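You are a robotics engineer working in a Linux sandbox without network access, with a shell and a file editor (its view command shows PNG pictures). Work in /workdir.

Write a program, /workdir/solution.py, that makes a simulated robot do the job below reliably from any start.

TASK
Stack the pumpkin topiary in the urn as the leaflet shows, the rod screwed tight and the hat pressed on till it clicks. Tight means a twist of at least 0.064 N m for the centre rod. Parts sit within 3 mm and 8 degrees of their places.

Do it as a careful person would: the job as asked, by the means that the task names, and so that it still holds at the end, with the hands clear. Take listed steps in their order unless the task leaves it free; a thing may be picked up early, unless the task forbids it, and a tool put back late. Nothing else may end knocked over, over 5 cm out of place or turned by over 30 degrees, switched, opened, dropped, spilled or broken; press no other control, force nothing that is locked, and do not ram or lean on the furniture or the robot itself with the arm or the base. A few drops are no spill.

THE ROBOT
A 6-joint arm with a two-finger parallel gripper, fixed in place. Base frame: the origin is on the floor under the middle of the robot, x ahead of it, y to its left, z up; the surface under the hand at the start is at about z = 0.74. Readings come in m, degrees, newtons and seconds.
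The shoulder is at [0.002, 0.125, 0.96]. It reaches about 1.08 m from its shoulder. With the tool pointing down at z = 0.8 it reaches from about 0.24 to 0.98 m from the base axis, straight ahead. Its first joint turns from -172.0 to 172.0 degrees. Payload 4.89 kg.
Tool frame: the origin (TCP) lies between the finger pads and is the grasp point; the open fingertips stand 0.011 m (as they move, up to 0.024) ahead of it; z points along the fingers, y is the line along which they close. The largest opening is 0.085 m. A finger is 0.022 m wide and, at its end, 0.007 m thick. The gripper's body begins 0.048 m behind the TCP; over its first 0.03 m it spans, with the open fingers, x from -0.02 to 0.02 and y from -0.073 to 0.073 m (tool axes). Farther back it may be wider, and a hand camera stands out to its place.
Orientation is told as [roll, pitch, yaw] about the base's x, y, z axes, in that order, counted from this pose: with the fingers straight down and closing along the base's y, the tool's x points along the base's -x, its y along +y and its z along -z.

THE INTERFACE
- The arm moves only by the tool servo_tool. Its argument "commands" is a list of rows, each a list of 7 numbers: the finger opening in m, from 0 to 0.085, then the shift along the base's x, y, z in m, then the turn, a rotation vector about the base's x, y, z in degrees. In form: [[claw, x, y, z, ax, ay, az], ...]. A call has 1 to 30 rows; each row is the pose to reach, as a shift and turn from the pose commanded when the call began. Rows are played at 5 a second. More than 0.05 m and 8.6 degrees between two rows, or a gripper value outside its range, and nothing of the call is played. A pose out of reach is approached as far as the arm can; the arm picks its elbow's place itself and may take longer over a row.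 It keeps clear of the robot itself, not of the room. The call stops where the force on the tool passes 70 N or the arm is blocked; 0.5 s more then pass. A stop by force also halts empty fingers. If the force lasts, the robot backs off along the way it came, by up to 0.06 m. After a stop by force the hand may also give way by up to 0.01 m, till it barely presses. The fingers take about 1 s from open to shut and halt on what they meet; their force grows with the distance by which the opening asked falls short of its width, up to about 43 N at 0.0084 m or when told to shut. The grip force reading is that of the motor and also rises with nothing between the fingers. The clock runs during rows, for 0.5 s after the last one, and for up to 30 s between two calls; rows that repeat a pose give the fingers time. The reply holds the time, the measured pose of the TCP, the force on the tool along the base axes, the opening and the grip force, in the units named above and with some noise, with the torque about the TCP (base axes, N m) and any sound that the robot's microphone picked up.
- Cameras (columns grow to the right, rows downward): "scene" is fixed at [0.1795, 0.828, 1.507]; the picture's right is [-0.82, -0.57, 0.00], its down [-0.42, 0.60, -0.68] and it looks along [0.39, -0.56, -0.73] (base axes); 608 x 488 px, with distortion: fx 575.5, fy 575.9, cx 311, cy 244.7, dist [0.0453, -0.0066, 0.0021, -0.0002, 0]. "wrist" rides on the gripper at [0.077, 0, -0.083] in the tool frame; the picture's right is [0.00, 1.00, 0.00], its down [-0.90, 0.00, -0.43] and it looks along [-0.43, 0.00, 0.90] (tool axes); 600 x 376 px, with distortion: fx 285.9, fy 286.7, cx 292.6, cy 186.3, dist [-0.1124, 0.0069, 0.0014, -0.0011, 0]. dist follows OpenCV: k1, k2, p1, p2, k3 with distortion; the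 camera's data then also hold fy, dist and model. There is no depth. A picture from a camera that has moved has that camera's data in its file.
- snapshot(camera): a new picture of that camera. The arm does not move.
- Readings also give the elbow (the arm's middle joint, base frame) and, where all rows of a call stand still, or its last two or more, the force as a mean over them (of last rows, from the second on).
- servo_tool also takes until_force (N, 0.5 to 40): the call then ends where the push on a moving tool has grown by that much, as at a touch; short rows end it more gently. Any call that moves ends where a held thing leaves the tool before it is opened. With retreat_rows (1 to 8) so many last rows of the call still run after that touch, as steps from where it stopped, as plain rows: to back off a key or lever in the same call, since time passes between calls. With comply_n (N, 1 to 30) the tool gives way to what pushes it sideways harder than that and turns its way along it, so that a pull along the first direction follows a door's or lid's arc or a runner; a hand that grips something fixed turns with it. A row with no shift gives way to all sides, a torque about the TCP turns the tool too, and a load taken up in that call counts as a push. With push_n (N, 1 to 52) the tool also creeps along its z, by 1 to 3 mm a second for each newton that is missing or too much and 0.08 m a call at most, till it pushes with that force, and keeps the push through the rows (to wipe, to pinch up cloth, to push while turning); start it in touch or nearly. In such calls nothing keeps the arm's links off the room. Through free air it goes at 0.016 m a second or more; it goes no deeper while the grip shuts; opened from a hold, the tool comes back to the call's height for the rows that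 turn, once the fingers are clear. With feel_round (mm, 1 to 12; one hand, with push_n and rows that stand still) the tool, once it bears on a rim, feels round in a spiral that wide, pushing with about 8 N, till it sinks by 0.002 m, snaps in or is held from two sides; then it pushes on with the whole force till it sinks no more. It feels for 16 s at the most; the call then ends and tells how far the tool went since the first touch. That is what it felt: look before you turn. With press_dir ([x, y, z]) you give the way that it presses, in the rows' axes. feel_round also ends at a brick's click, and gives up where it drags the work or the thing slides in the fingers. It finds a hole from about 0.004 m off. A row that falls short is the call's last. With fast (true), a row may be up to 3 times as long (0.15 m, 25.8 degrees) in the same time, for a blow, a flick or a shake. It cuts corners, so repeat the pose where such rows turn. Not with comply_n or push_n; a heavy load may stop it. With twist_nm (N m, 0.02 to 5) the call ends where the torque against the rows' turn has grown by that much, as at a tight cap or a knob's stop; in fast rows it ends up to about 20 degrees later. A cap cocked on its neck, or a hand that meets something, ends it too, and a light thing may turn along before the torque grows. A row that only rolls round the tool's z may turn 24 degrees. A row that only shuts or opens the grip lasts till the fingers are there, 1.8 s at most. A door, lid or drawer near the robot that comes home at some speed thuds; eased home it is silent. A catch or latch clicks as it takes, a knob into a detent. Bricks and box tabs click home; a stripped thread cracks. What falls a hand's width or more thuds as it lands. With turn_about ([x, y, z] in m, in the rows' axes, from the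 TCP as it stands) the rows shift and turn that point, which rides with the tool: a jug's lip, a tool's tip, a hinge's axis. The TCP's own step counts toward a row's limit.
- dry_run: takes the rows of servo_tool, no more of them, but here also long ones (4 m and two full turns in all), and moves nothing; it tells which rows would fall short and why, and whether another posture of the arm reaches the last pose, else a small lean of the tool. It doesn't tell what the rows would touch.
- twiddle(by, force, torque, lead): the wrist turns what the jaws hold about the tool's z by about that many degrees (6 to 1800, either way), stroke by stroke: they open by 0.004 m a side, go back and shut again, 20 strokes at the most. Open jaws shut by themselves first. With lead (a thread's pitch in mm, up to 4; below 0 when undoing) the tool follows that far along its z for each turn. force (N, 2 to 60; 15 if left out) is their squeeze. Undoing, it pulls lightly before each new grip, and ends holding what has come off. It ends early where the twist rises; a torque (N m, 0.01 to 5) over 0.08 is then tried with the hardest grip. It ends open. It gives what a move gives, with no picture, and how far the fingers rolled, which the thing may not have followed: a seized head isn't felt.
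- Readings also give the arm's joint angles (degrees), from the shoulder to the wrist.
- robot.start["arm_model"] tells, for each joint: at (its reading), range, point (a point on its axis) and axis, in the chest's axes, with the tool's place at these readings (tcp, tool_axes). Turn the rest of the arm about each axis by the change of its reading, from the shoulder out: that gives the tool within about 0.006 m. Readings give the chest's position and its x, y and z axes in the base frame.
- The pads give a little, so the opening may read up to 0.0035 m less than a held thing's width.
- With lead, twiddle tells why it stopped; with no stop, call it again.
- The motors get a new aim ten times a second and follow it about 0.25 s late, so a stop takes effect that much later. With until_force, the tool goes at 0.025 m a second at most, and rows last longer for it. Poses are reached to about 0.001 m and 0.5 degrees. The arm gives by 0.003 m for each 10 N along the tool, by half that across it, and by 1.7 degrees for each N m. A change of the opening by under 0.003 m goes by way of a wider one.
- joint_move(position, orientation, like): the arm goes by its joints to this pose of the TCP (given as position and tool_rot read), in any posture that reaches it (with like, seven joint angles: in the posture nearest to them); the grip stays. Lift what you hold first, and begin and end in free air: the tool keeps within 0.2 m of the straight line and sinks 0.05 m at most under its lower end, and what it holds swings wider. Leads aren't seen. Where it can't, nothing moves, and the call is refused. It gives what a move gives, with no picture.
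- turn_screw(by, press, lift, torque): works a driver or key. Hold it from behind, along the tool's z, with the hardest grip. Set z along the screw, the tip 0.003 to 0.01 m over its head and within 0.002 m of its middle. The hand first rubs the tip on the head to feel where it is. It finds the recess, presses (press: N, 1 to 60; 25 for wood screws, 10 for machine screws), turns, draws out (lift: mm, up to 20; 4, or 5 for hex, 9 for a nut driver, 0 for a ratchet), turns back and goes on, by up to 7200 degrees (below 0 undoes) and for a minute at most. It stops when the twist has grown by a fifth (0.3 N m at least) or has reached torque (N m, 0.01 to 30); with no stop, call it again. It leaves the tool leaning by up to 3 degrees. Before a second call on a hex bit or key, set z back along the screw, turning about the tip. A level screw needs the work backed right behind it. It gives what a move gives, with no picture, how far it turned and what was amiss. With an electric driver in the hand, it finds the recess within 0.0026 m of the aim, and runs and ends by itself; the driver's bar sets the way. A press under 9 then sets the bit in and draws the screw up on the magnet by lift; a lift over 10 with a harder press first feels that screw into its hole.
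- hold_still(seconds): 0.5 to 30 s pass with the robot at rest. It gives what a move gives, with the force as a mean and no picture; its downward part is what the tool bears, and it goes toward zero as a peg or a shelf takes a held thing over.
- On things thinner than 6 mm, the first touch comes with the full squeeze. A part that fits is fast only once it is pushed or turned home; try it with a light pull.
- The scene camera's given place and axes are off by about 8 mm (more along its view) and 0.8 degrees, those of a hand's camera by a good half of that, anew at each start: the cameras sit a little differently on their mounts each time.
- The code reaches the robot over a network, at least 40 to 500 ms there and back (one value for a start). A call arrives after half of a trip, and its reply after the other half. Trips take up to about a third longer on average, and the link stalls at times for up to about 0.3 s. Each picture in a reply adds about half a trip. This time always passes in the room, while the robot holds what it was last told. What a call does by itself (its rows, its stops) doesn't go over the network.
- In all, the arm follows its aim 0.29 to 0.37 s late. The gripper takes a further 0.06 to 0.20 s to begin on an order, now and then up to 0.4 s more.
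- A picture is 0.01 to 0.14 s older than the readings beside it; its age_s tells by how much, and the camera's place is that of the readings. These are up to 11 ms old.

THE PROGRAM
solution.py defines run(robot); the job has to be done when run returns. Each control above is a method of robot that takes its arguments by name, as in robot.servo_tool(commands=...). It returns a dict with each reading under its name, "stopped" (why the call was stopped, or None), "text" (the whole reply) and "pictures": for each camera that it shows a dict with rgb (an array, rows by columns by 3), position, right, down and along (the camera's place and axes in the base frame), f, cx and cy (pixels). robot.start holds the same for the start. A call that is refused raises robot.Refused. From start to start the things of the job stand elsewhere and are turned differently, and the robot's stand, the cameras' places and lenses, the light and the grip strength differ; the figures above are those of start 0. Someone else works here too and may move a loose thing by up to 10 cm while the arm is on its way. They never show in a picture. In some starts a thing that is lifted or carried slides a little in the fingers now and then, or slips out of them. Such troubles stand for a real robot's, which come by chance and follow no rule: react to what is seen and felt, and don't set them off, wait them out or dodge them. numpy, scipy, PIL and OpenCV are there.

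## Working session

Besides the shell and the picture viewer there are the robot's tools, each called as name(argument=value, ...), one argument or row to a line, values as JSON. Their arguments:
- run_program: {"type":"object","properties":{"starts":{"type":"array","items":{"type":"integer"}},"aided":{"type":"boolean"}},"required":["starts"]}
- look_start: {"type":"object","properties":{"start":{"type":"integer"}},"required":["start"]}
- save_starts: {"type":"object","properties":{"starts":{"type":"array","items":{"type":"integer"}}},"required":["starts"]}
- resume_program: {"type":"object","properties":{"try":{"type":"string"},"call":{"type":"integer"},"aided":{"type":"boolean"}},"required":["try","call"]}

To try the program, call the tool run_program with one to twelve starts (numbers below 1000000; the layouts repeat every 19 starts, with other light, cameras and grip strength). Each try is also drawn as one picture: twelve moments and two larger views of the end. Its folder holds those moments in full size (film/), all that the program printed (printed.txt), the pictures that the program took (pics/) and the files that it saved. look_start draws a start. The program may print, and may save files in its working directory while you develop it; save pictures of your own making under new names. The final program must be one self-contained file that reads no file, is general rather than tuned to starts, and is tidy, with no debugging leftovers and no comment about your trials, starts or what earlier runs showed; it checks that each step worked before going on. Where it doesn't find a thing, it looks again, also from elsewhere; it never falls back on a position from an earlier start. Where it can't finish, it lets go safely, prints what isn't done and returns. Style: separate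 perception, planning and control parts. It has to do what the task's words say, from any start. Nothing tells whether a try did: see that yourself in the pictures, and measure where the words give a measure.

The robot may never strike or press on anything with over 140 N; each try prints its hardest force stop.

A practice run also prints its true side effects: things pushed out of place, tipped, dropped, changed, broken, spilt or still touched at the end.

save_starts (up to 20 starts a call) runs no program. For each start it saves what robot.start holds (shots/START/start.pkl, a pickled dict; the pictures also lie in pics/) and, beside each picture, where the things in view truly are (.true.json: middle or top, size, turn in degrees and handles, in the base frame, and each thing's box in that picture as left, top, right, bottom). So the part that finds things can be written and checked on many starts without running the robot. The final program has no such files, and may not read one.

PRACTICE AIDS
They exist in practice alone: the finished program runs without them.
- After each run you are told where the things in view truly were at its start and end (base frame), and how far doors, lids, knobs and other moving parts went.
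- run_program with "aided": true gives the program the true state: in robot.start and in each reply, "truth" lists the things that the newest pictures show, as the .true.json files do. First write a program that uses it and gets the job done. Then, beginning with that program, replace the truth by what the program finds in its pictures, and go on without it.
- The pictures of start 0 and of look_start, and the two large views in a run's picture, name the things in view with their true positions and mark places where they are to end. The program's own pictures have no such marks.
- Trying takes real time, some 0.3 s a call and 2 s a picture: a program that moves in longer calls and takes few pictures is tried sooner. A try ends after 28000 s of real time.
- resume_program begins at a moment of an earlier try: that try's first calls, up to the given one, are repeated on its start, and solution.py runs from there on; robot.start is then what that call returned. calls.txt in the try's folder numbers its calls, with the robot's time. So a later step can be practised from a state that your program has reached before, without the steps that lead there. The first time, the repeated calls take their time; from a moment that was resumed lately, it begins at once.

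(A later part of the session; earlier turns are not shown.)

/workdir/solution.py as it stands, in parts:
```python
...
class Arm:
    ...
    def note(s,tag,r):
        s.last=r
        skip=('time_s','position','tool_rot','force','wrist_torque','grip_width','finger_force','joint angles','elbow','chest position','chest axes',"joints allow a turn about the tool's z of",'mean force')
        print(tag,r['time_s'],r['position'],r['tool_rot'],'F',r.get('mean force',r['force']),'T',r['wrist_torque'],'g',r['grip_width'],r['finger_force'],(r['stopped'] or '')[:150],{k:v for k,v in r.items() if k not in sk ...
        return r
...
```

View /workdir/tmp/sheet.png

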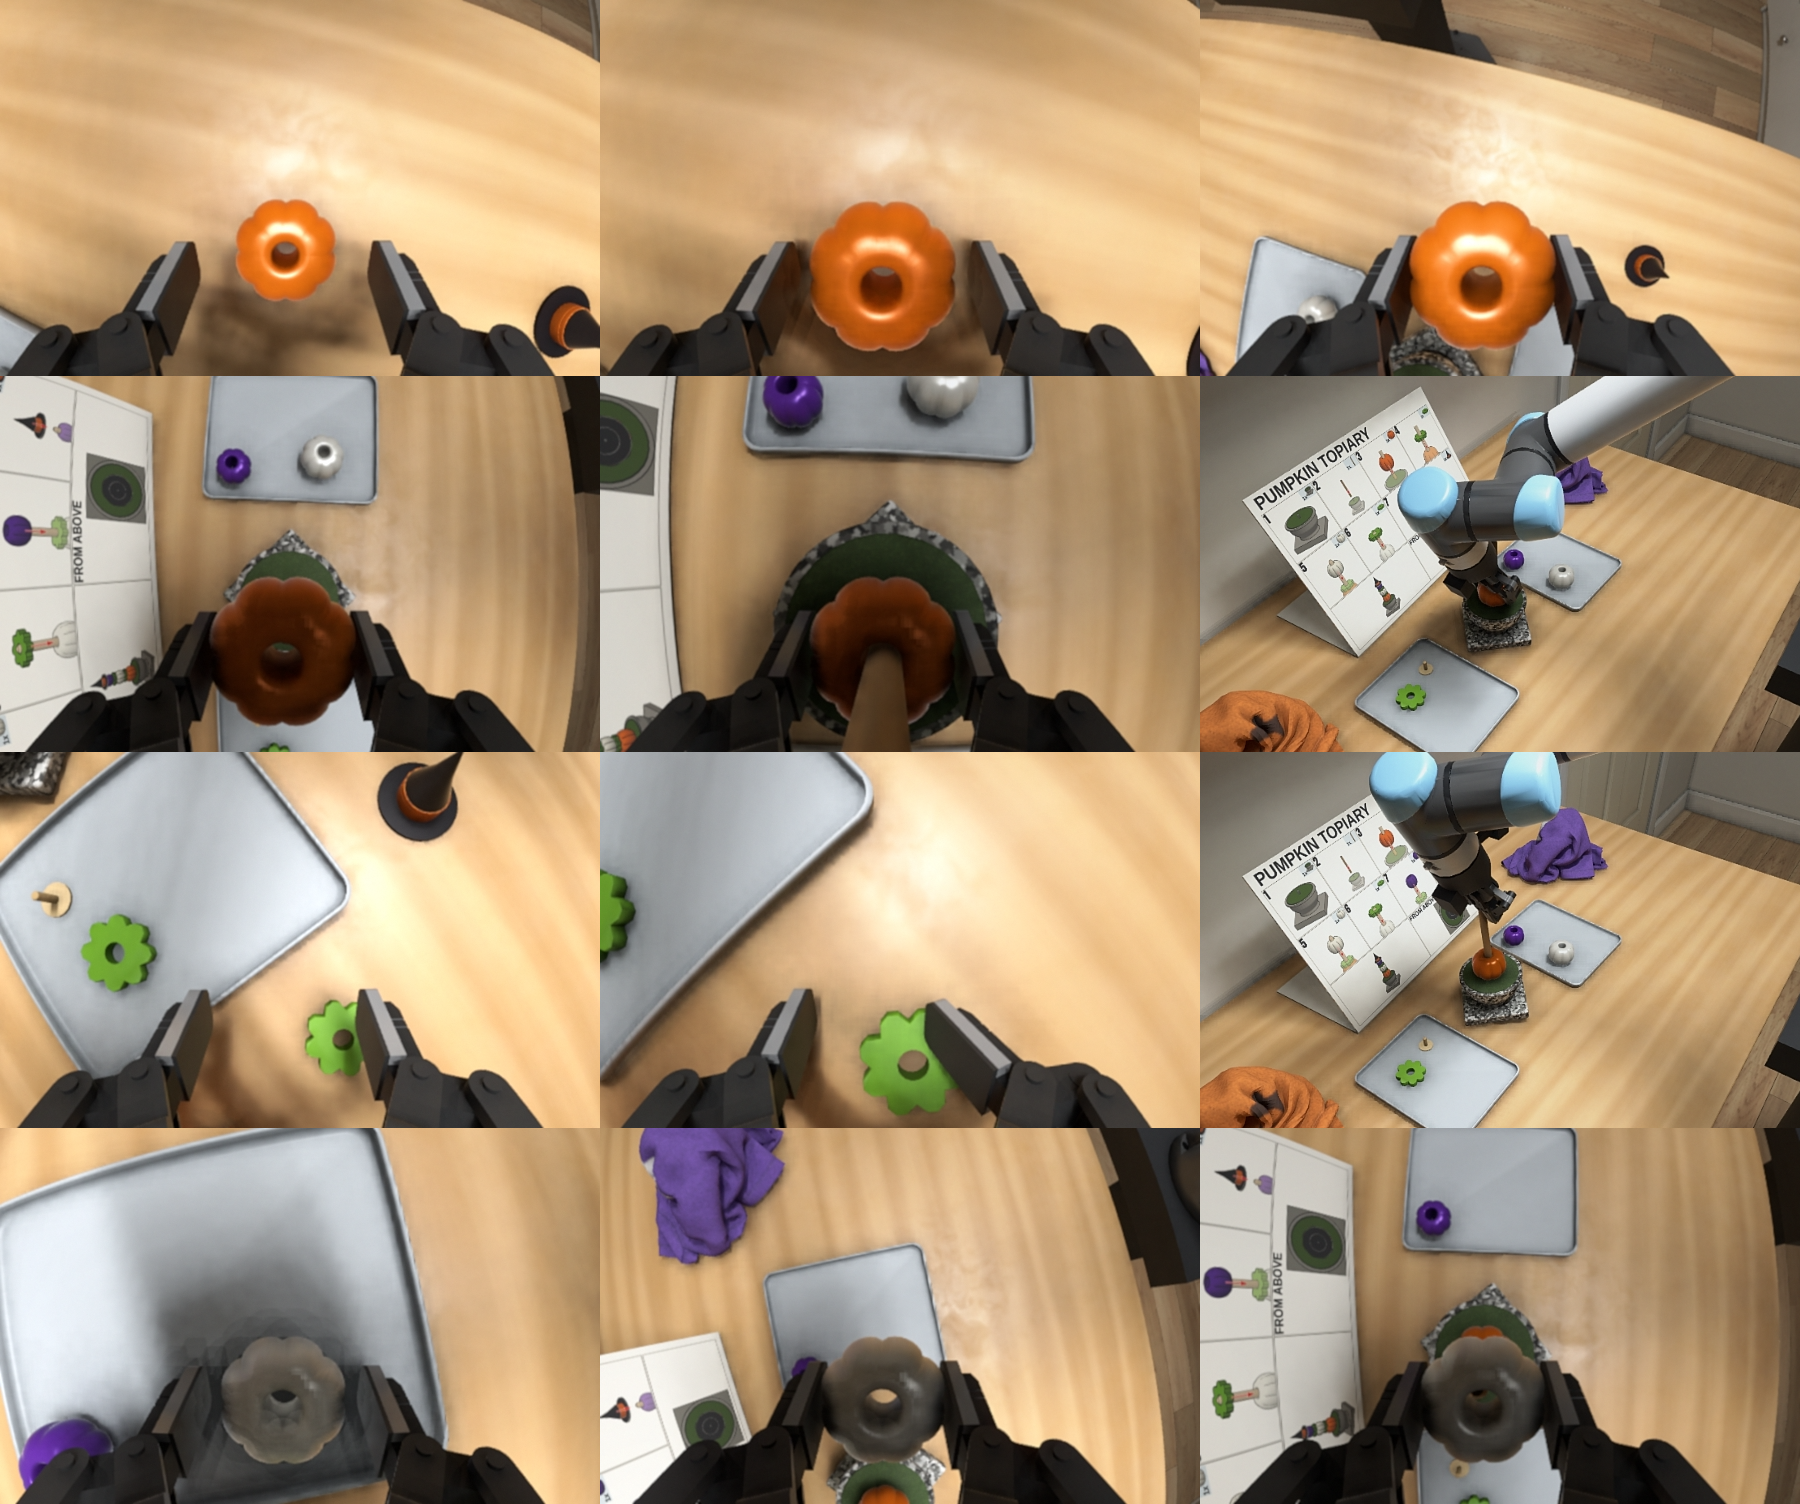

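```bash
cd /workdir
mkdir -p src; cat > src/10_common.py <<'EOF'
"""Build the pumpkin topiary: rod, pumpkins and leaf collars in turn, then the hat.

Parts of this file:
  1. the kit and some geometry
  2. perception: what the pictures show
  3. planning: reach, clearance, grasps and paths
  4. control: moving and feeling
  5. the job, step by step
"""
from dataclasses import dataclass, field, replace

import cv2
import numpy as np
from scipy import ndimage, optimize
from scipy.spatial.transform import Rotation

# =============================================================================
# 1. The kit and some geometry (m, degrees, N)
# =============================================================================


@dataclass(frozen=True)
class Kind:
    """A kind of loose part; all of them are round about an upright axis."""
    name: str
    radius: float
    height: float
    grip: float          # width between the pads when it is held


ROD = Kind("centre rod", 0.006, 0.136, 0.012)
LARGE = Kind("orange pumpkin", 0.0285, 0.040, 0.0555)
MEDIUM = Kind("white pumpkin", 0.0245, 0.035, 0.0475)
SMALL = Kind("purple pumpkin", 0.0205, 0.030, 0.040)
COLLAR = Kind("leaf collar", 0.0235, 0.009, 0.0445)
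HAT = Kind("witch hat", 0.028, 0.056, 0.032)
STACK = (LARGE, COLLAR, MEDIUM, COLLAR, SMALL)      # from the moss upward, as on the leaflet
LOBE = 45.0                                         # pumpkins and collars have eight lobes

NOMINAL_TABLE = 0.74
URN_RADIUS, MOSS_RADIUS, MOSS_HEIGHT, STUD_HEIGHT = 0.055, 0.049, 0.070, 0.012
PLINTH_REACH, PLINTH_HEIGHT = 0.076, 0.018
TRAY_SIZE, TRAY_FLOOR, TRAY_RIM = (0.17, 0.21), 0.004, 0.012
PEG_FOOT, PEG_TOP = 0.006, 0.024                    # the rod waits on a peg on one of the trays
LEAFLET_LEAN, LEAFLET_HEIGHT = 30.0, 0.265
CLOTH_HEIGHT = 0.125
THREAD_PITCH_MM = 1.0

FULL_OPEN = 0.085
CAMERA_IN_TOOL = np.array([0.077, 0.0, -0.083])
CAMERA_PITCH = 25.5      # with this lean of the tool the hand camera looks straight down
THREADING_LEAN = 27.0    # with this lean the rod passes between the palm and the camera
UP = np.array([0.0, 0.0, 1.0])
TOOL_DOWN = np.diag([-1.0, 1.0, -1.0])


class Trouble(Exception):
    """A step did not work; the message says what was seen or felt."""


def rotation(vector_deg):
    return Rotation.from_rotvec(vector_deg, degrees=True).as_matrix()


def rotation_vector(matrix):
    return Rotation.from_matrix(matrix).as_rotvec(degrees=True)


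def heading(angle):
    return np.array([np.cos(np.radians(angle)), np.sin(np.radians(angle)), 0.0])


def azimuth(vector):
    return float(np.degrees(np.arctan2(vector[1], vector[0])))


def wrap(angle, period=360.0):
    return (angle + period / 2) % period - period / 2


def unit(vector):
    return vector / np.maximum(np.linalg.norm(vector, axis=-1, keepdims=True), 1e-12)


def apart(a, b):
    """Distance between two places seen from above."""
    return float(np.hypot(a[0] - b[0], a[1] - b[1]))


def at_height(point, z):
    return np.array([point[0], point[1], z])


@dataclass(frozen=True)
class Pose:
    """A pose of the tool: its body leans toward the heading `yaw`, with the camera on top."""
    point: np.ndarray
    yaw: float
    lean: float = 0.0
    roll: float = 0.0

    @property
    def axes(self):
        angles = [self.roll, self.lean, self.yaw]
        return Rotation.from_euler("xyz", angles, degrees=True).as_matrix() @ TOOL_DOWN

    def shifted(self, shift):
        return replace(self, point=self.point + shift)

    def raised(self, rise):
        return self.shifted(rise * UP)

    def toward(self, other, share):
        def mix(a, b):
            return a + share * (b - a)
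        return Pose(mix(self.point, other.point), mix(self.yaw, other.yaw),
                    mix(self.lean, other.lean), mix(self.roll, other.roll))

    def steps_to(self, other, shift, turn):
        """Poses along the straight way to `other`, no farther apart than shift and turn."""
        angle = np.hypot(other.yaw - self.yaw, np.hypot(other.lean - self.lean, other.roll - self.roll))
        count = int(np.ceil(max(np.linalg.norm(other.point - self.point) / shift, angle / turn, 1.0)))
        return [self.toward(other, (k + 1) / count) for k in range(count)]

    def with_tool_point_at(self, in_tool, place):
        """The same attitude, moved so that a point that rides with the tool is at `place`."""
        return replace(self, point=place - self.axes @ in_tool)

    def to_tool(self, place):
        return (place - self.point) @ self.axes

    def to_base(self, in_tool):
        return self.point + in_tool @ self.axes.T


@dataclass
class Part:
    """A loose part; `centre` is halfway up its axis, `yaw` points between two lobes."""
    kind: Kind
    centre: np.ndarray
    yaw: float = 0.0
    axis: np.ndarray = field(default_factory=UP.copy)

    @property
    def foot(self):
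        return self.centre - self.axis * self.kind.height / 2

    @property
    def top(self):
        return self.centre + self.axis * self.kind.height / 2


@dataclass
class Scene:
    """What is known of the work place."""
    table: float = NOMINAL_TABLE
    moss: np.ndarray = None                      # middle of the moss in the urn
    leaflet: tuple = None                        # a point of its lower edge, the heading into it
    trays: list = field(default_factory=list)    # (middle, heading of the short side)
    heaps: list = field(default_factory=list)    # cloths, as upright cylinders (x, y, radius, top)
    peg: np.ndarray = None
    loose: list = field(default_factory=list)
    mounted: list = field(default_factory=list)
EOF
cat > src/30_planning.py <<'EOF'


# =============================================================================
# 3. Planning
# =============================================================================


class ArmModel:
    """Kinematics of the arm in the posture it starts in: elbow up, wrist over the tool."""

    JOINT_MARGIN = 4.0
    LEAST_ELBOW_BEND = 14.0

    def __init__(self, start):
        model = start["arm_model"]
        chest, turn = np.array(start["chest position"]), np.array(start["chest axes"]).T
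        self.moving = [i for i, (low, high) in enumerate(model["range"]) if high > low]
        self.home = np.array(model["at"], float)[self.moving]
        self.points = np.array(model["point"], float)[self.moving] @ turn.T + chest
        self.axes = unit(np.array(model["axis"], float)[self.moving] @ turn.T)
        self.tcp = turn @ np.array(model["tcp"]) + chest
        self.tool = turn @ Rotation.from_matrix(np.array(model["tool_axes"]).T).as_matrix()
        self.low, self.high = (np.array(model["range"], float)[self.moving]
                               + [self.JOINT_MARGIN, -self.JOINT_MARGIN]).T
        self.low[2] = self.LEAST_ELBOW_BEND
        self.home_yaw = azimuth(-self.tool[:, 0])

    def forward(self, joints):
        """For rows of joint angles: joint points, joint axes, TCP and tool axes."""
        count = len(joints)
        turn, shift = np.tile(np.eye(3), (count, 1, 1)), np.zeros((count, 3))
        points, axes = [], []
        for i, (point, axis) in enumerate(zip(self.points, self.axes)):
            points.append(turn @ point + shift)
            axes.append(turn @ axis)
            turn = turn @ rotation(np.outer(joints[:, i] - self.home[i], axis))
            shift = points[-1] - turn @ point
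        return np.stack(points, 1), np.stack(axes, 1), turn @ self.tcp + shift, turn @ self.tool

    def natural_yaw(self, point):
        """The yaw at which the last joint is in the middle of its range."""
        return self.home_yaw + self.home[5] + self.swing(point)

    def swing(self, point):
        pivot = self.points[0]
        return azimuth(point - pivot) - azimuth(self.tcp - pivot)

    def inverse(self, poses):
        """Joint angles for each pose, and whether the arm gets there within its limits."""
        goal = np.array([pose.point for pose in poses])
        goal_axes = np.array([pose.axes for pose in poses])
        joints = np.tile(self.home, (len(poses), 1))
        joints[:, 0] += [self.swing(pose.point) for pose in poses]
        joints[:, 5] = [self.natural_yaw(pose.point) - pose.yaw for pose in poses]
        for _ in range(25):
            points, axes, tcp, tool = self.forward(joints)
            twist = np.radians(rotation_vector(goal_axes @ tool.transpose(0, 2, 1)))
            error = np.hstack([goal - tcp, 0.3 * twist])
            miss = np.linalg.norm(error, axis=1)
            if miss.max() < 2e-4:
                break
            jacobian = np.concatenate([np.cross(axes, tcp[:, None] - points), 0.3 * axes], 2)
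            normal = jacobian @ jacobian.transpose(0, 2, 1) + 1e-5 * np.eye(6)
            step = np.degrees(np.linalg.solve(normal, jacobian @ error[..., None])[..., 0])
            joints += step * np.minimum(1, 20 / (np.abs(step).max(1, keepdims=True) + 1e-9))
            joints[:, 2] = np.maximum(joints[:, 2], self.low[2] / 2)
        within = ((joints >= self.low) & (joints <= self.high)).all(1)
        return joints, within & (miss < 1e-3) & (np.abs(joints[:, 4] - 90) < 70)

    def link_spheres(self, joints):
        """Spheres (x, y, z, radius) round the forearm and the wrist, for rows of joint angles."""
        points, axes, _, tool = self.forward(joints)
        elbow, first, second, flange = points[:, 2], points[:, 3], points[:, 4], points[:, 5]
        out = -tool[:, :, 2]
        centre = flange + out * np.sum((second - flange) * out, 1, keepdims=True)
        links = [(elbow, first, 9), (first, second + 0.02 * unit(second - first), 5),
                 (second - 0.02 * unit(centre - second), centre, 4), (centre + 0.02 * out, flange, 4)]
        places = np.concatenate([np.linspace(a, b, count, axis=1) for a, b, count in links], 1)
        return np.concatenate([places, np.full(places.shape[:2] + (1,), 0.055)], 2)


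def fingertip_reach(opening):
    """How far the fingertips stand ahead of the TCP; they swing on links as they close."""
    link = 0.0571
    return 0.011 + link * (np.sqrt(1 - ((opening / 2 - 0.005) / link) ** 2) - 0.754)


def finger_spheres(opening):
    """Small spheres over the two fingers, in the tool frame."""
    half, tip = opening / 2, fingertip_reach(opening)
    outline = [(0.001, 0.001), (0.006, 0.001), (0.012, 0.007), (0.012, 0.016), (0.012, 0.026)]
    return np.array([(x, side * (half + out), tip - back, 0.001) for side in (-1, 1)
                     for x in (-0.010, -0.005, 0.0, 0.005, 0.010) for out, back in outline])


def hand_spheres(opening):
    """Spheres over the linkage, the body and the camera, in the tool frame."""
    half, tip = opening / 2, fingertip_reach(opening)
    spheres = [(0, 0, z, 0.044) for z in (-0.125, -0.15, -0.18)]
    spheres += [(0.082, 0, -0.101, 0.023), (0.05, 0, -0.115, 0.010)]
    for side in (-1, 1):
        links = np.linspace((0, side * (half + 0.021), tip - 0.046), (0, side * 0.060, -0.076), 4)
        spheres += [(*place, 0.015) for place in links]
        spheres += [(0, side * (half + 0.006), tip - 0.040, 0.015), (0, side * 0.010, -0.066, 0.019),
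                    (0, side * 0.030, -0.085, 0.020)]
        spheres += [(-0.044, side * 0.012, z, 0.017) for z in (-0.092, -0.110)]
    return np.array(spheres)


def part_spheres(part):
    """Spheres over a part, in whatever frame the part is given in."""
    kind = part.kind
    if kind is ROD:
        return np.array([(*place, kind.radius) for place in
                         np.linspace(part.foot + part.axis * kind.radius, part.top, 10)])
    thick = 0.003 if kind is HAT else kind.height / 2
    first = unit(np.cross(part.axis, [0.0, 1.0, 0.01]))
    ring = rotation(np.outer(np.arange(0, 360, 30), part.axis)) @ first * (kind.radius - thick)
    return np.c_[ring + part.foot + part.axis * thick, np.full(len(ring), thick)]


def tray_distance(tray, places):
    """Signed distance from a tray's outer edge, seen from above; below zero inside."""
    middle, yaw = tray
    corner = 0.014
    local = (places[..., :2] - middle[:2]) @ np.array([heading(yaw)[:2], heading(yaw + 90)[:2]]).T
    over = np.abs(local) - (np.array(TRAY_SIZE) / 2 - corner)
    return np.linalg.norm(np.maximum(over, 0), axis=-1) + np.minimum(over.max(-1), 0) - corner


def support_height(scene, place):
    """Height of the surface that a part at this place stands on."""
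    on_tray = any(tray_distance(tray, place) < 0 for tray in scene.trays)
    return scene.table + TRAY_FLOOR * on_tray


class Obstacles:
    """Distances to all that stands on the table, but for the parts in `leave_out`."""

    def __init__(self, scene, leave_out=()):
        self.scene = scene
        posts = list(scene.heaps)
        if scene.moss is not None:
            x, y, z = scene.moss
            posts += [(x, y, URN_RADIUS, z + 0.002), (x, y, PLINTH_REACH, scene.table + PLINTH_HEIGHT),
                      (x, y, 0.003, z + STUD_HEIGHT)]
        if scene.peg is not None:
            posts.append((*scene.peg[:2], 0.004, scene.table + PEG_TOP))
        for part in scene.loose + scene.mounted:
            if not any(part is other for other in leave_out):
                posts += self.posts_of(part)
        self.posts = np.array(posts).reshape(-1, 4)

    @staticmethod
    def posts_of(part):
        kind = part.kind
        if part.axis[2] ** 2 < 0.9:
            spheres = part_spheres(part) if kind is ROD else [(*part.centre, kind.radius + 0.004)]
            return [(x, y, radius, z + radius) for x, y, z, radius in spheres]
        x, y, z = part.centre
        top = z + kind.height / 2
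        if kind is HAT:
            return [(x, y, kind.radius, top - kind.height + 0.004), (x, y, kind.grip / 2, top)]
        return [(x, y, kind.radius, top)]

    def distance(self, places):
        def beside_and_above(beside, above):
            return np.where((beside > 0) & (above > 0), np.hypot(beside, above), np.maximum(beside, above))

        scene, z = self.scene, places[..., 2]
        nearest = np.full(z.shape, 1.0)
        for x, y, radius, top in self.posts:
            beside = np.hypot(places[..., 0] - x, places[..., 1] - y) - radius
            nearest = np.minimum(nearest, beside_and_above(beside, z - top))
        for tray in scene.trays:
            beside = np.abs(tray_distance(tray, places) + 0.003) - 0.003
            nearest = np.minimum(nearest, beside_and_above(beside, z - scene.table - TRAY_RIM))
        if scene.leaflet is not None:
            edge, into = scene.leaflet
            lean = np.radians(LEAFLET_LEAN)
            setback = np.clip(z - scene.table, 0, LEAFLET_HEIGHT) * np.tan(lean)
            nearest = np.minimum(nearest, (setback - (places - edge) @ heading(into)) * np.cos(lean) - 0.003)
        return nearest


class Planner:
    """Chooses poses and paths that the arm can reach without touching anything."""

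    def __init__(self, model, scene):
        self.model, self.scene = model, scene

    def clearance(self, poses, opening, held=None, leave_out=()):
        """For each pose the least gap round fingers, hand, arm and held part; -1 if out of reach."""
        obstacles = Obstacles(self.scene, leave_out)
        joints, reached = self.model.inverse(poses)
        fingers, body = finger_spheres(opening), hand_spheres(opening)
        if held is not None:
            fingers = np.vstack([fingers, part_spheres(held)])

        def placed(spheres):
            return np.array([np.c_[pose.to_base(spheres[:, :3]), spheres[:, 3]] for pose in poses])

        def gaps(spheres, table_counts):
            distance = obstacles.distance(spheres[..., :3])
            if table_counts:
                distance = np.minimum(distance, spheres[..., 2] - self.scene.table)
            return (distance - spheres[..., 3]).min(1)

        # The bulkier and the less exactly known a piece of the robot is, the more room it gets.
        gap = np.minimum.reduce([gaps(placed(fingers), False), gaps(placed(body), True) - 0.003,
                                 gaps(self.model.link_spheres(joints), True) - 0.010])
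        return np.where(reached, gap, -1.0)

    def yaws(self, point, step, phase=0.0):
        """All yaws phase + k * step that the last joint allows near this point."""
        middle = self.model.natural_yaw(point)
        first = middle + wrap(phase - middle, step)
        return [yaw for yaw in first + step * np.arange(-180 // step, 180 // step + 1) if abs(yaw - middle) < 178]

    def within_reach(self, pose):
        """The pose itself, or the nearest one toward the arm's base that the arm reaches."""
        inward = -heading(azimuth(pose.point - self.model.points[0]))
        tries = [pose.shifted(inward * shift) for shift in np.arange(0, 0.4, 0.02)]
        reached = self.model.inverse(tries)[1]
        return tries[int(np.argmax(reached))] if reached.any() else None

    def path(self, start, goal, opening, held=None, margin=0.012):
        """Way points from start to goal: straight if that is clear, else over or round things."""
        ends = self.clearance([start, goal], opening, held)
        if ends[1] < 0:
            raise Trouble("a pose that is needed is blocked or out of reach")

        def is_clear(route):
            poses = [pose for a, b in zip([start] + route, route) for pose in a.steps_to(b, 0.012, 5.0)]
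            points = np.array([pose.point for pose in poses])
            gap = self.clearance(poses, opening, held)
            need = np.full(len(poses), margin)
            for end, end_gap in zip((start, goal), ends):
                away = np.linalg.norm(points - end.point, axis=1)
                need = np.minimum(need, max(end_gap, -0.02) - 0.002 + 0.1 * away)
            floor = min(start.point[2], goal.point[2]) - 1e-6
            return (gap >= need).all() and (points[:, 2] >= floor).all()

        return next((route for route in self.routes(start, goal) if is_clear(route)), None) \
            or self.no_way()

    @staticmethod
    def no_way():
        raise Trouble("no clear path was found for the arm")

    def routes(self, start, goal):
        yield [goal]
        lowest = max(start.point[2], goal.point[2])
        for pull in (0.0, 0.08, 0.2):
            for rise in (0.0, 0.03, 0.07, 0.12, 0.18, 0.25):
                if lowest + rise > self.scene.table + 0.45 and rise:
                    break
                tops = [self.within_reach(replace(end, point=at_height(end.point, lowest + rise)))
                        for end in (start, goal)]
                if None in tops:
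                    continue
                inner = [top.shifted(-pull * heading(azimuth(top.point))) for top in tops]
                yield [tops[0], *(inner if pull else []), tops[1], goal]
                for turned in (replace(tops[1], point=tops[0].point), replace(tops[0], point=tops[1].point)):
                    if not pull:
                        yield [tops[0], turned, tops[1], goal]

    def viewpoint(self, target, distance, yaw, lean=CAMERA_PITCH, aside=(0.0, 0.0)):
        """The pose from which the hand camera sees target, `aside` of the picture's middle."""
        pitch = np.radians(CAMERA_PITCH)
        along, down = np.array([-np.sin(pitch), 0, np.cos(pitch)]), np.array([-np.cos(pitch), 0, -np.sin(pitch)])
        ray = unit(along + aside[0] * np.array([0.0, 1.0, 0.0]) + aside[1] * down)
        return Pose(target, yaw, lean).with_tool_point_at(CAMERA_IN_TOOL + distance * ray, target)

    def best(self, options, opening, held=None, leave_out=(), enough=0.015, least=0.001):
        """Of options (poses, cost, payload), the payload that has room at the lowest cost."""
        poses = [pose for option in options for pose in option[0]]
        gaps = np.split(self.clearance(poses, opening, held, leave_out),
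                        np.cumsum([len(option[0]) for option in options])[:-1])
        rated = [(cost + max(0.0, enough - gap.min()) / enough * 3, k)
                 for k, ((_, cost, _), gap) in enumerate(zip(options, gaps)) if gap.min() >= least]
        return options[min(rated)[1]][2] if rated else None

    def grasp(self, part, now_yaw, leans):
        """A pose that holds an upright part, with each pad across two lobes where that has room."""
        kind, options = part.kind, []
        opening = approach_opening(kind)
        step = LOBE / 4 if kind is not COLLAR else LOBE / 2
        for rank, lean in enumerate(leans):
            for yaw in self.yaws(part.centre, step, part.yaw):
                off_lobes = 0.0 if kind in (ROD, HAT) else abs(wrap(yaw - part.yaw, LOBE)) / (LOBE / 2)
                for extra, pose in enumerate(grip_poses(part, yaw, lean)):
                    cost = 5 * rank + 2.0 * np.sqrt(off_lobes) + 1.2 * extra + abs(yaw - now_yaw) / 400
                    options.append(([pose.raised(rise) for rise in (0, 0.008, 0.025, 0.05)], cost, pose))
        return self.best(options, opening, leave_out=[part], enough=0.008)


def approach_opening(kind):
    return kind.grip + (0.022 if kind in (ROD, HAT) else 0.016)


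def grip_poses(part, yaw, lean):
    """Poses that hold the part from this side: the deep hold first, then a shallow one."""
    kind, pose = part.kind, Pose(part.centre, yaw, lean)
    tip = fingertip_reach(kind.grip)
    if kind is ROD:
        return [replace(pose, point=part.top - 0.022 * part.axis)]
    if kind is HAT:
        return [pose.with_tool_point_at(np.array([0, 0, tip]), part.foot + 0.005 * UP)]
    sine, cosine = abs(np.sin(np.radians(lean))), np.cos(np.radians(lean))
    poses = []
    for below in ((0.003,) if kind is COLLAR else (min(0.014, kind.height / 2 - 0.003), 0.006)):
        # The pads' lowest corner comes `below` the part's waist, and the waist crosses the pads.
        depth = (below - 0.011 * sine) / cosine
        waist = (min(0.011, below / max(sine, 1e-6) - 0.011), max(-0.011, 0.011 - 1.0))
        sideways = 0.0 if depth > 0.011 * sine / cosine else 0.0 * waist[0]
        poses.append(pose.with_tool_point_at(np.array([sideways, 0, tip - depth]), part.centre))
    return poses
EOF
```

```text
(no output)
```

```bash
cd /workdir; python3 - <<'EOF'
s=open('src/30_planning.py').read()
a=s.index("    sine, cosine = abs(np.sin")
s=s[:a]+'''    sine, cosine = np.sin(np.radians(max(lean, 0.1))), np.cos(np.radians(lean))
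    corner, level, up = np.array([-PAD_WIDTH / 2, 0, tip]), np.array([cosine, 0, sine]), np.array([sine, 0, -cosine])
    poses = []
    for below in ((0.003,) if kind is COLLAR else (min(0.014, kind.height / 2 - 0.003), 0.006)):
        # The pads' lowest corner comes `below` the part's waist; the part is centred where they bear.
        bearing = below + (0.0035 if kind is COLLAR else 0.0)
        back = -bearing * sine / cosine
        front = min(bearing * cosine / sine, PAD_WIDTH / cosine + back)
        poses.append(pose.with_tool_point_at(corner + below * up + (back + front) / 2 * level, part.centre))
    return poses
'''
open('src/30_planning.py','w').write(s)
s=open('src/10_common.py').read()
s=s.replace("FULL_OPEN = 0.085\n","FULL_OPEN, PAD_WIDTH = 0.085, 0.022\n")
open('src/10_common.py','w').write(s)
EOF
cat > src/40_control.py <<'EOF'


# =============================================================================
# 4. Control
# =============================================================================


class Hand:
    """Moves the tool and keeps the newest readings."""

    ROW_SHIFT, ROW_TURN, ROWS_PER_CALL = 0.035, 7.0, 20

    def __init__(self, robot, model):
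        self.robot, self.model = robot, model
        self.reading = robot.start
        self.opening = min(FULL_OPEN, float(robot.start["grip_width"]))
        self.heard = ""

    @property
    def pose(self):
        point = np.array(self.reading["position"], float)
        roll, lean, yaw = self.reading["tool_rot"]
        expected = self.model.natural_yaw(point) - self.reading["joint angles"][-1]
        return Pose(point, expected + wrap(yaw - expected), lean, roll)

    @property
    def width(self):
        return float(self.reading["grip_width"])

    @property
    def force(self):
        return np.array(self.reading.get("mean force", self.reading["force"]), float)

    def note(self, reply):
        self.reading = reply
        self.heard += " ".join(line for line in reply["text"].lower().splitlines() if "sound" in line or "heard" in line)
        return reply

    def play(self, poses, **options):
        """One call of servo_tool through these poses; returns why it stopped early, or None."""
        start = self.pose
        rows = [[self.opening, *(pose.point - start.point), *rotation_vector(pose.axes @ start.axes.T)]
                for pose in poses]
        return self.note(self.robot.servo_tool(commands=np.array(rows).tolist(), **options))["stopped"]

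    def follow(self, route):
        """Go through free air along these way points, and come to rest."""
        poses = [pose for a, b in zip([self.pose] + route, route)
                 for pose in a.steps_to(b, self.ROW_SHIFT, self.ROW_TURN)]
        poses.append(poses[-1])
        for chunk in np.array_split(np.arange(len(poses)), -(-len(poses) // self.ROWS_PER_CALL)):
            stopped = self.play([poses[k] for k in chunk])
            if stopped:
                raise Trouble(f"a move was stopped: {stopped}")
        if np.linalg.norm(self.pose.point - route[-1].point) > 0.008:
            raise Trouble("the arm did not get to where it was sent")

    def settle_at(self, goal, in_tool=np.zeros(3), tolerance=0.0005):
        """Trim the pose until a point that rides with the tool is where `goal` puts it."""
        for _ in range(3):
            if np.linalg.norm(self.pose.to_base(in_tool) - goal.to_base(in_tool)) < tolerance:
                break
            self.play([goal, goal])

    def feel_toward(self, goal, force, row=0.005):
        """Go straight toward goal; True if something was touched on the way."""
        poses = self.pose.steps_to(goal, row, 3.0)
        for chunk in np.array_split(np.arange(len(poses)), -(-len(poses) // 30)):
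            if self.play([poses[k] for k in chunk], until_force=force):
                return True
        return False

    def set_opening(self, opening):
        self.opening = float(np.clip(opening, 0.0, FULL_OPEN))
        self.play([self.pose] * 3)

    def rest(self, seconds=0.5):
        self.note(self.robot.hold_still(seconds=seconds))
        return self.force

    def twiddle(self, by, torque):
        reply = self.note(self.robot.twiddle(by=by, force=15, torque=torque, lead=THREAD_PITCH_MM))
        self.opening = min(FULL_OPEN, self.width)
        return reply
EOF
cat > dev_aided.py <<'EOF'

import pickle
KINDS={'large':LARGE,'medium':MEDIUM,'small':SMALL,'leaf ':COLLAR,'centre':ROD,'witch':HAT}
SKIP=('time_s','position','tool_rot','force','wrist_torque','grip_width','finger_force','joint angles','elbow','chest position','chest axes',"joints allow a turn about the tool's z of",'mean force','text','stopped','truth','pictures')
class Spy:
    def __init__(s,robot): s.r=robot; s.start=robot.start; s.Refused=robot.Refused; s.log=[]; s.last=robot.start; s.tag='start'; s.keep(robot.start)
    def keep(s,r):
        for c,p in r.get('pictures',{}).items():
            p=dict(p); p['rgb']=cv2.imencode('.png',p['rgb'])[1]
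            s.log.append(dict(tag=s.tag,cam=c,pic=p,truth=r.get('truth'),reading={k:v for k,v in s.last.items() if k not in('pictures','truth','text')}))
    def __getattr__(s,n):
        def f(**kw):
            r=getattr(s.r,n)(**kw)
            if n=='snapshot': s.keep(r); s.truth=r.get('truth')
            else:
                s.last=r
                print('   .',n[:5],r['time_s'],r['position'],r['tool_rot'],'F',r.get('mean force',r['force']),'g',r['grip_width'],r['finger_force'],(r['stopped'] or '')[:70],{k:v for k,v in r.items() if k not in SKIP and not k.startswith('stopped')} or '')
            return r
        return f
    def save(s): pickle.dump(s.log,open('log.pkl','wb'))
EOF
cat > exp5.py <<'EOF'

def run(robot):
    robot=Spy(robot)
    try: job(robot)
    except Trouble as e: print('TROUBLE',e)
    finally: robot.save()
def job(robot):
    model=ArmModel(robot.start); hand=Hand(robot,model); sc=Scene(); pl=Planner(model,sc); seen={}
    def absorb(truth):
        for t in truth:
            c=np.array(t['centre'])
            if 'urn' in t['name']: sc.moss=at_height(c,.81); seen['urn']=t
            elif 'leaflet' in t['name']:
                if sc.leaflet is None: print(t)
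                sc.leaflet=(at_height(c,.74)-heading(t['yaw']+90)*t['size'][1]/2,t['yaw']+90)
            elif 'tray' in t['name']: seen[t['name']]=(c,t['yaw']); sc.trays=[v for k,v in seen.items() if 'tray' in k]
            elif 'shirt' in t['name']: seen[t['name']]=(c[0],c[1],.085,.83); sc.heaps=[v for k,v in seen.items() if 'shirt' in k]
            for k,kind in KINDS.items():
                if t['name'].startswith(k):
                    c[2]=np.mean(t['foot_top_z']) if kind is not HAT else c[2]
                    same=[p for p in sc.loose+sc.mounted if p.kind is kind]
                    if kind is COLLAR and len(same)<2 and all(apart(p.centre,c)>.03 for p in same) or not same: sc.loose.append(Part(kind,c,t['yaw']))
                    else:
                        p=min(same,key=lambda p:np.linalg.norm(p.centre-c))
                        if any(p is q for q in sc.loose) and p is not seen.get('held') and c[2]<.83:
                            if apart(p.centre,c)>.003: print('MOVED',kind.name,p.centre,c)
                            p.centre=c; p.yaw=t['yaw']
    def snap(tag,cam='wrist',kind=None):
        robot.tag=tag; robot.snapshot(camera=cam); absorb(robot.truth)
        for t in robot.truth:
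            if kind and any(t['name'].startswith(k) and v is kind for k,v in KINDS.items()) and np.linalg.norm(t['centre']-hand.pose.point)<.12:
                print(tag,t['name'],t['centre'],'tilt',t['tilt'],'in tool',(hand.pose.to_tool(np.array(t['centre']))*1000).round(1),'yaw',round(wrap(t['yaw']-hand.pose.yaw,45),1))
    def go(goal,held=None): hand.follow(pl.path(hand.pose,goal,hand.opening,held))
    def look(tag,target,dist,pref,lean=CAMERA_PITCH,aside=(0,0),held=None):
        opts=[([p],abs(y-pref)/100+(d-dist)*20,p) for d in (dist,dist+.04,dist+.08) for y in pl.yaws(target,15,pref) for p in [pl.viewpoint(target,d,y,lean,aside)]]
        p=pl.best(opts,hand.opening,held,enough=.03,least=.012)
        if p is None: print('no view',tag); return
        go(p,held); snap(tag)
    absorb(robot.start['truth'])
    hand.opening=FULL_OPEN
    n=model.natural_yaw(sc.moss); t=heading(azimuth(sc.moss)+90)
    for k in (-1,0,1):
        c=at_height(sc.moss,.74)+t*.2*k-heading(azimuth(sc.moss))*.03
        p=pl.within_reach(pl.viewpoint(c,.44,model.natural_yaw(c)-25*k,15)); go(p); snap('survey')
    snap('survey','scene')
    for dy,ln,d,a in ((0,27,.22,(0,0)),(90,0,.2,(.4,-.1)),(140,35,.2,(-.4,-.2)),(-70,0,.2,(-.4,-.1)),(-140,35,.2,(.4,-.2))):
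        look('calib',sc.moss,d,n+dy,ln,a)
    def pick(kind,leans):
        for attempt in range(3):
            part=min([p for p in sc.loose if p.kind is kind],key=lambda p:apart(p.centre,sc.moss))
            g=pl.grasp(part,hand.pose.yaw,leans)
            if g is None: raise Trouble('no grasp '+kind.name)
            hand.opening=FULL_OPEN
            c=part.centre.copy()
            if kind is ROD:
                look('side '+kind.name,part.centre,.22,g.yaw,0); look('side '+kind.name,part.centre,.22,g.yaw+90,0)
            else: look('top '+kind.name,part.centre,.19,g.yaw)
            g=pl.grasp(part,hand.pose.yaw,leans)
            hand.opening=approach_opening(kind)
            c=part.centre.copy()
            go(g.raised(.05)); snap('pre '+kind.name)
            if apart(c,part.centre)<.002: break
        print('GRASP',kind.name,g)
        hand.follow([g.raised(.008)]); hand.settle_at(g.raised(.008))
        if hand.feel_toward(g,5,.004): print('TOUCHED')
        hand.settle_at(g)
        snap('at '+kind.name,kind=kind)
        hand.set_opening(0); seen['held']=part; sc.loose=[p for p in sc.loose if p is not part]; 
        held=Part(kind,hand.pose.to_tool(part.centre),0,UP@hand.pose.axes); sc.mounted.append(part); part.centre=np.array([0,0,0.]); 
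        hand.follow([hand.pose.raised(.05)]); hand.opening=0
        snap('lifted '+kind.name,kind=kind)
        return part,held,g
    def place_pose(held,g,foot,final):
        opts=[]
        for y in pl.yaws(sc.moss,45,seen['urn']['yaw']):
            p=Pose(foot,y,g.lean).with_tool_point_at(held.foot,foot)
            opts.append(([p.raised(.02),p,p.raised(final-foot[2])],abs(y-g.yaw)/200,p))
        return pl.best(opts,held.kind.grip,leave_out=sc.mounted,enough=.03)
    def carry(goal,held): hand.follow(pl.path(hand.pose,goal,held.kind.grip,held))
    part,held,g=pick(ROD,(0,)); sc.peg=at_height(g.point,.74)
    p=Pose(sc.moss,model.natural_yaw(sc.moss),0).with_tool_point_at(held.foot,sc.moss+UP*.012)
    carry(p.raised(.025),held); snap('over stud',kind=ROD); snap('over stud','scene')
    hand.follow([p.raised(.003)]); hand.settle_at(p.raised(.003),held.foot); snap('near stud',kind=ROD)
    hand.feel_toward(p.raised(-.009),6,.002); snap('on stud',kind=ROD)
    print('ROD FOOT',hand.pose.to_base(held.foot))
    z=hand.pose.point[2]
    for k in range(10):
        r=hand.twiddle(360,.1)
        if r['stopped']: break
        z-=.001; hand.play([replace(p,point=at_height(p.point,z))]*2)
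    snap('tight',kind=ROD)
    part.centre=sc.moss+UP*.068; hand.opening=.04; hand.follow([hand.pose.raised(.06)])
    seat=.81; rod=part
    for kind in STACK+(HAT,):
        part,held,g=pick(kind,(0,14,27) if kind is HAT or seat>.89 else (27,))
        top=at_height(sc.moss,.946); p=place_pose(held,g,top,seat)
        carry(p.raised(.03),held); snap('over rod '+kind.name,kind=kind)
        top=at_height(sc.moss,.946); p=p.with_tool_point_at(held.foot,top)
        hand.follow([p.raised(.004)]); hand.settle_at(p.raised(.004),held.foot); snap('near rod '+kind.name,kind=kind)
        hand.feel_toward(p.raised(seat-.946-.004),5,.005)
        print('FOOT',kind.name,hand.pose.to_base(held.foot),'seat',seat)
        if kind is HAT:
            snap('hat on',kind=kind)
            for f in (8,14,20,30):
                hand.feel_toward(p.raised(seat-.946-.012),f,.001); print('FOOT',hand.pose.to_base(held.foot)); snap('hat press',kind=kind)
                if 'click' in hand.reading['text']: print(hand.reading['text']); break
        hand.set_opening(approach_opening(kind)); hand.follow([replace(hand.pose,point=at_height(hand.pose.point,1.02))])
        snap('placed '+kind.name,kind=kind)
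        part.centre=at_height(sc.moss,seat+kind.height/2); seat+=kind.height
    hand.opening=FULL_OPEN
    look('final',at_height(sc.moss,.9),.22,hand.pose.yaw,0); snap('final','scene')
EOF
cat src/10_common.py src/30_planning.py src/40_control.py dev_aided.py exp5.py > solution.py; python3 - <<'EOF'
import pickle,json,time,numpy as np
from solution import *
for s in (0,4,12,17):
    d=pickle.load(open(f'shots/{s}/start.pkl','rb'))
    m=ArmModel(d); p=Pose(np.array(d['position']),0.)
    print(s,m.natural_yaw(p.point),m.inverse([p]),d['joint angles'])
t=time.time(); print(m.inverse([Pose(np.array([.547,.5973,.7972]),0.),Pose(np.array([.5981,.2683,.9307]),-77.2),Pose(np.array([1.05,.027,.77]),-150,27),Pose(np.array([1.05,.027,.77]),160,27)]),time.time()-t)
for k in STACK:
  for ln in (0,27): print(k.name,ln,[(p.to_tool(np.zeros(3))*1000).round(1) for p in grip_poses(Part(k,np.zeros(3)),0,ln)])
EOF
```

```text
0 24.865932853119602 (array([[ 24.85477295, -10.56957591, 106.02701705,  95.46264351,
         90.00240988,  24.85477443]]), array([ True])) [24.8, -10.5, 0.0, 106.0, 95.5, 90.0, 24.8]
4 22.243533016152657 (array([[ 22.27103472,   7.38568535,  97.22906223, 104.62011479,
         89.99562248,  22.27399416]]), array([ True])) [22.2, 7.4, 0.0, 97.2, 104.6, 89.9, 22.2]
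12 -108.25781423320083 (array([[-108.25295124,    7.40640213,   86.67317385,   94.08698005,
          89.99339229, -108.25016187]]), array([ True])) [-108.3, 7.4, 0.0, 86.7, 94.2, 90.0, -108.2]
17 76.7897297614966 (array([[76.78972976,  7.11      , 90.16      , 97.27      , 90.        ,
        76.78972976]]), array([ True])) [76.8, 7.1, 0.0, 90.2, 97.3, 90.0, 76.8]
(array([[  40.79289609,   49.0934968 ,   71.40801568,  120.50282107,
          90.00557814,   40.79289603],
       [  13.62492947,   19.529142  ,   99.08196848,  118.61241908,
          90.00557814,   90.8249294 ],
       [ -10.39401719,   77.14424857,   28.39577132,  126.75014413,
          72.89485145,  142.83313893],
       [  -4.50015837,   77.0081586 ,   29.88184884,  133.04272216,
          96.97284395, -166.12046406]]), array([ True,  True,  True,  True])) 0.0016088485717773438
orange pumpkin 0 [array([-0. ,  0. ,  6.3]), array([-0. ,  0. , 14.3])]
orange pumpkin 27 [array([ 0. ,  0. , 10.2]), array([-4.4,  0. , 17. ])]
leaf collar 0 [array([-0. ,  0. , 19.4])]
leaf collar 27 [array([-5.4,  0. , 21.8])]
white pumpkin 0 [array([-0. ,  0. ,  7.9]), array([-0. ,  0. , 15.9])]
white pumpkin 27 [array([ 0. ,  0. , 11.8]), array([-4.4,  0. , 18.5])]
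leaf collar 0 [array([-0. ,  0. , 19.4])]
leaf collar 27 [array([-5.4,  0. , 21.8])]
purple pumpkin 0 [array([ 0. ,  0. , 11.1]), array([-0. ,  0. , 17.1])]
purple pumpkin 27 [array([ 0. ,  0. , 15.2]), array([-4.4,  0. , 19.7])]
```

run_program(
  starts=[0],
  aided=true,
)

```text
start 0: the program ran to its end; ended at 515 s after 213 calls; force stops 0; side effects: none; picture: runs/008_start0/film.png
truly, at the start (base frame, m): granite urn middle [0.598, 0.268, 0.781], turned 44.0 degrees; large bored pumpkin middle [0.387, 0.292, 0.76], turned 104.0 degrees; leaf collar middle [0.535, 0.598, 0.744], turned -42.0 degrees; medium bored pumpkin middle [0.559, 0.11, 0.761], turned -59.0 degrees; leaf collar middle [0.616, 0.473, 0.748], turned 74.0 degrees; small bored pumpkin middle [0.661, 0.119, 0.759], turned 178.0 degrees; centre rod middle [0.635, 0.415, 0.814], turned -90.0 degrees; witch hat middle [0.401, 0.508, 0.768], turned 54.0 degrees; trimming tray middle [0.58, 0.45, 0.752], turned -90.0 degrees
truly, at the end (base frame, m): granite urn middle [0.598, 0.268, 0.781], turned 44.0 degrees; large bored pumpkin middle [0.598, 0.269, 0.83], turned 88.0 degrees; leaf collar middle [0.599, 0.269, 0.898], turned -46.0 degrees; medium bored pumpkin middle [0.599, 0.268, 0.876], turned -33.0 degrees; leaf collar middle [0.599, 0.269, 0.854], turned 88.0 degrees; small bored pumpkin middle [0.598, 0.268, 0.918], turned 179.0 degrees; witch hat middle [0.598, 0.268, 0.962], turned 57.0 degrees; trimming tray middle [0.58, 0.45, 0.752], turned -90.0 degrees; topiary leaflet middle [0.854, 0.255, 0.873], turned -87.0 degrees; pumpkin tray middle [0.593, 0.073, 0.746], turned -93.0 degrees
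011, 0.5082, 0.7694] [-0.3, -0.3, -47.3] F [-0.09, -0.1, 0.26] g 0.0308 42.7  
   . servo 483.8 [0.4014, 0.5086, 0.82] [-0.2, -0.3, -47.3] F [-0.1, 0.3, -0.2] g 0.0308 42.3  
lifted witch hat witch hat [0.402, 0.508, 0.818] tilt 0 in tool [-0.8  0.   2. ] yaw 11.3
   . servo 488.8 [0.5982, 0.2678, 1.005] [-0.2, 0.2, -46.3] F [0.36, -0.36, 0.12] g 0.0312 42.6  
over rod witch hat witch hat [0.598, 0.268, 1.001] tilt 0 in tool [0.3 0.  4. ] yaw 13.3
   . servo 490.7 [0.5984, 0.268, 0.9795] [0.3, 0.2, -45.8] F [0.6, -0.3, -0.2] g 0.0312 42.4  
near rod witch hat witch hat [0.598, 0.268, 0.976] tilt 0 in tool [ 0.3 -0.3  3.5] yaw 12.8
   . servo 493.2 [0.5976, 0.268, 0.966] [0.3, -0.2, -45.8] F [3.3, 0.9, 0.1] g 0.0312 42.9 stopped in row 5: the force on the tool changed by as much as was aske {'heard': 'snap'}
FOOT witch hat [0.59769022 0.26804888 0.93659933] seat 0.9330000000000002
hat on witch hat [0.598, 0.268, 0.962] tilt 0 in tool [-0.3  0.3  4. ] yaw 12.8
   . servo 495.8 [0.5979, 0.2682, 0.966] [0.2, -0.1, -45.9] F [1.2, 0.7, 0.4] g 0.0312 42.9 stopped in row 6: the force on the tool changed by as much as was aske 
FOOT [0.59791775 0.26824986 0.9365992 ]
hat press witch hat [0.598, 0.268, 0.962] tilt 0 in tool [-0.2 -0.1  4. ] yaw 12.9
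   . servo 499.0 [0.598, 0.2682, 0.966] [0.1, -0.1, -46.0] F [0.4, 0.1, 0.3] g 0.0312 43.1 stopped in row 9: the force on the tool changed by as much as was aske 
FOOT [0.59798092 0.26821419 0.93659916]
hat press witch hat [0.598, 0.268, 0.962] tilt 0 in tool [-0.1 -0.1  4. ] yaw 13.0
   . servo 502.8 [0.5986, 0.2684, 0.9663] [-0.2, -0.1, -46.0] F [-1.1, 0.1, 1.2] g 0.0312 42.5 stopped in row 12: the force on the tool changed by as much as was ask 
FOOT [0.59847019 0.26830725 0.93689958]
hat press witch hat [0.599, 0.268, 0.962] tilt 0 in tool [-0.6  0.   4.3] yaw 13.0
   . servo 507.4 [0.5985, 0.2684, 0.966] [0.4, -0.5, -46.0] F [-0.9, 0.2, 0.2] g 0.0312 42.1 stopped in row 16: the force on the tool changed by as much as was ask 
FOOT [0.59873424 0.26837348 0.93660009]
hat press witch hat [0.599, 0.268, 0.962] tilt 0 in tool [-0.6  0.1  4. ] yaw 13.0
   . servo 509.9 [0.598, 0.2676, 0.9658] [0.0, 0.1, -46.0] F [0.01, -0.14, -0.06] g 0.0534 0.1  
   . servo 511.6 [0.5968, 0.2672, 1.0202] [0.0, 0.1, -46.0] F [-0.5, 0.5, 0.4] g 0.0534 0.0  
placed witch hat witch hat [0.598, 0.268, 0.962] tilt 0 in tool [-0.4  1.4 58.2] yaw 13.0
   . servo 514.2 [0.5861, 0.2811, 1.0152] [0.0, 0.1, -46.0] F [-0.1, -0.2, 0.3] g 0.0852 0.0
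```

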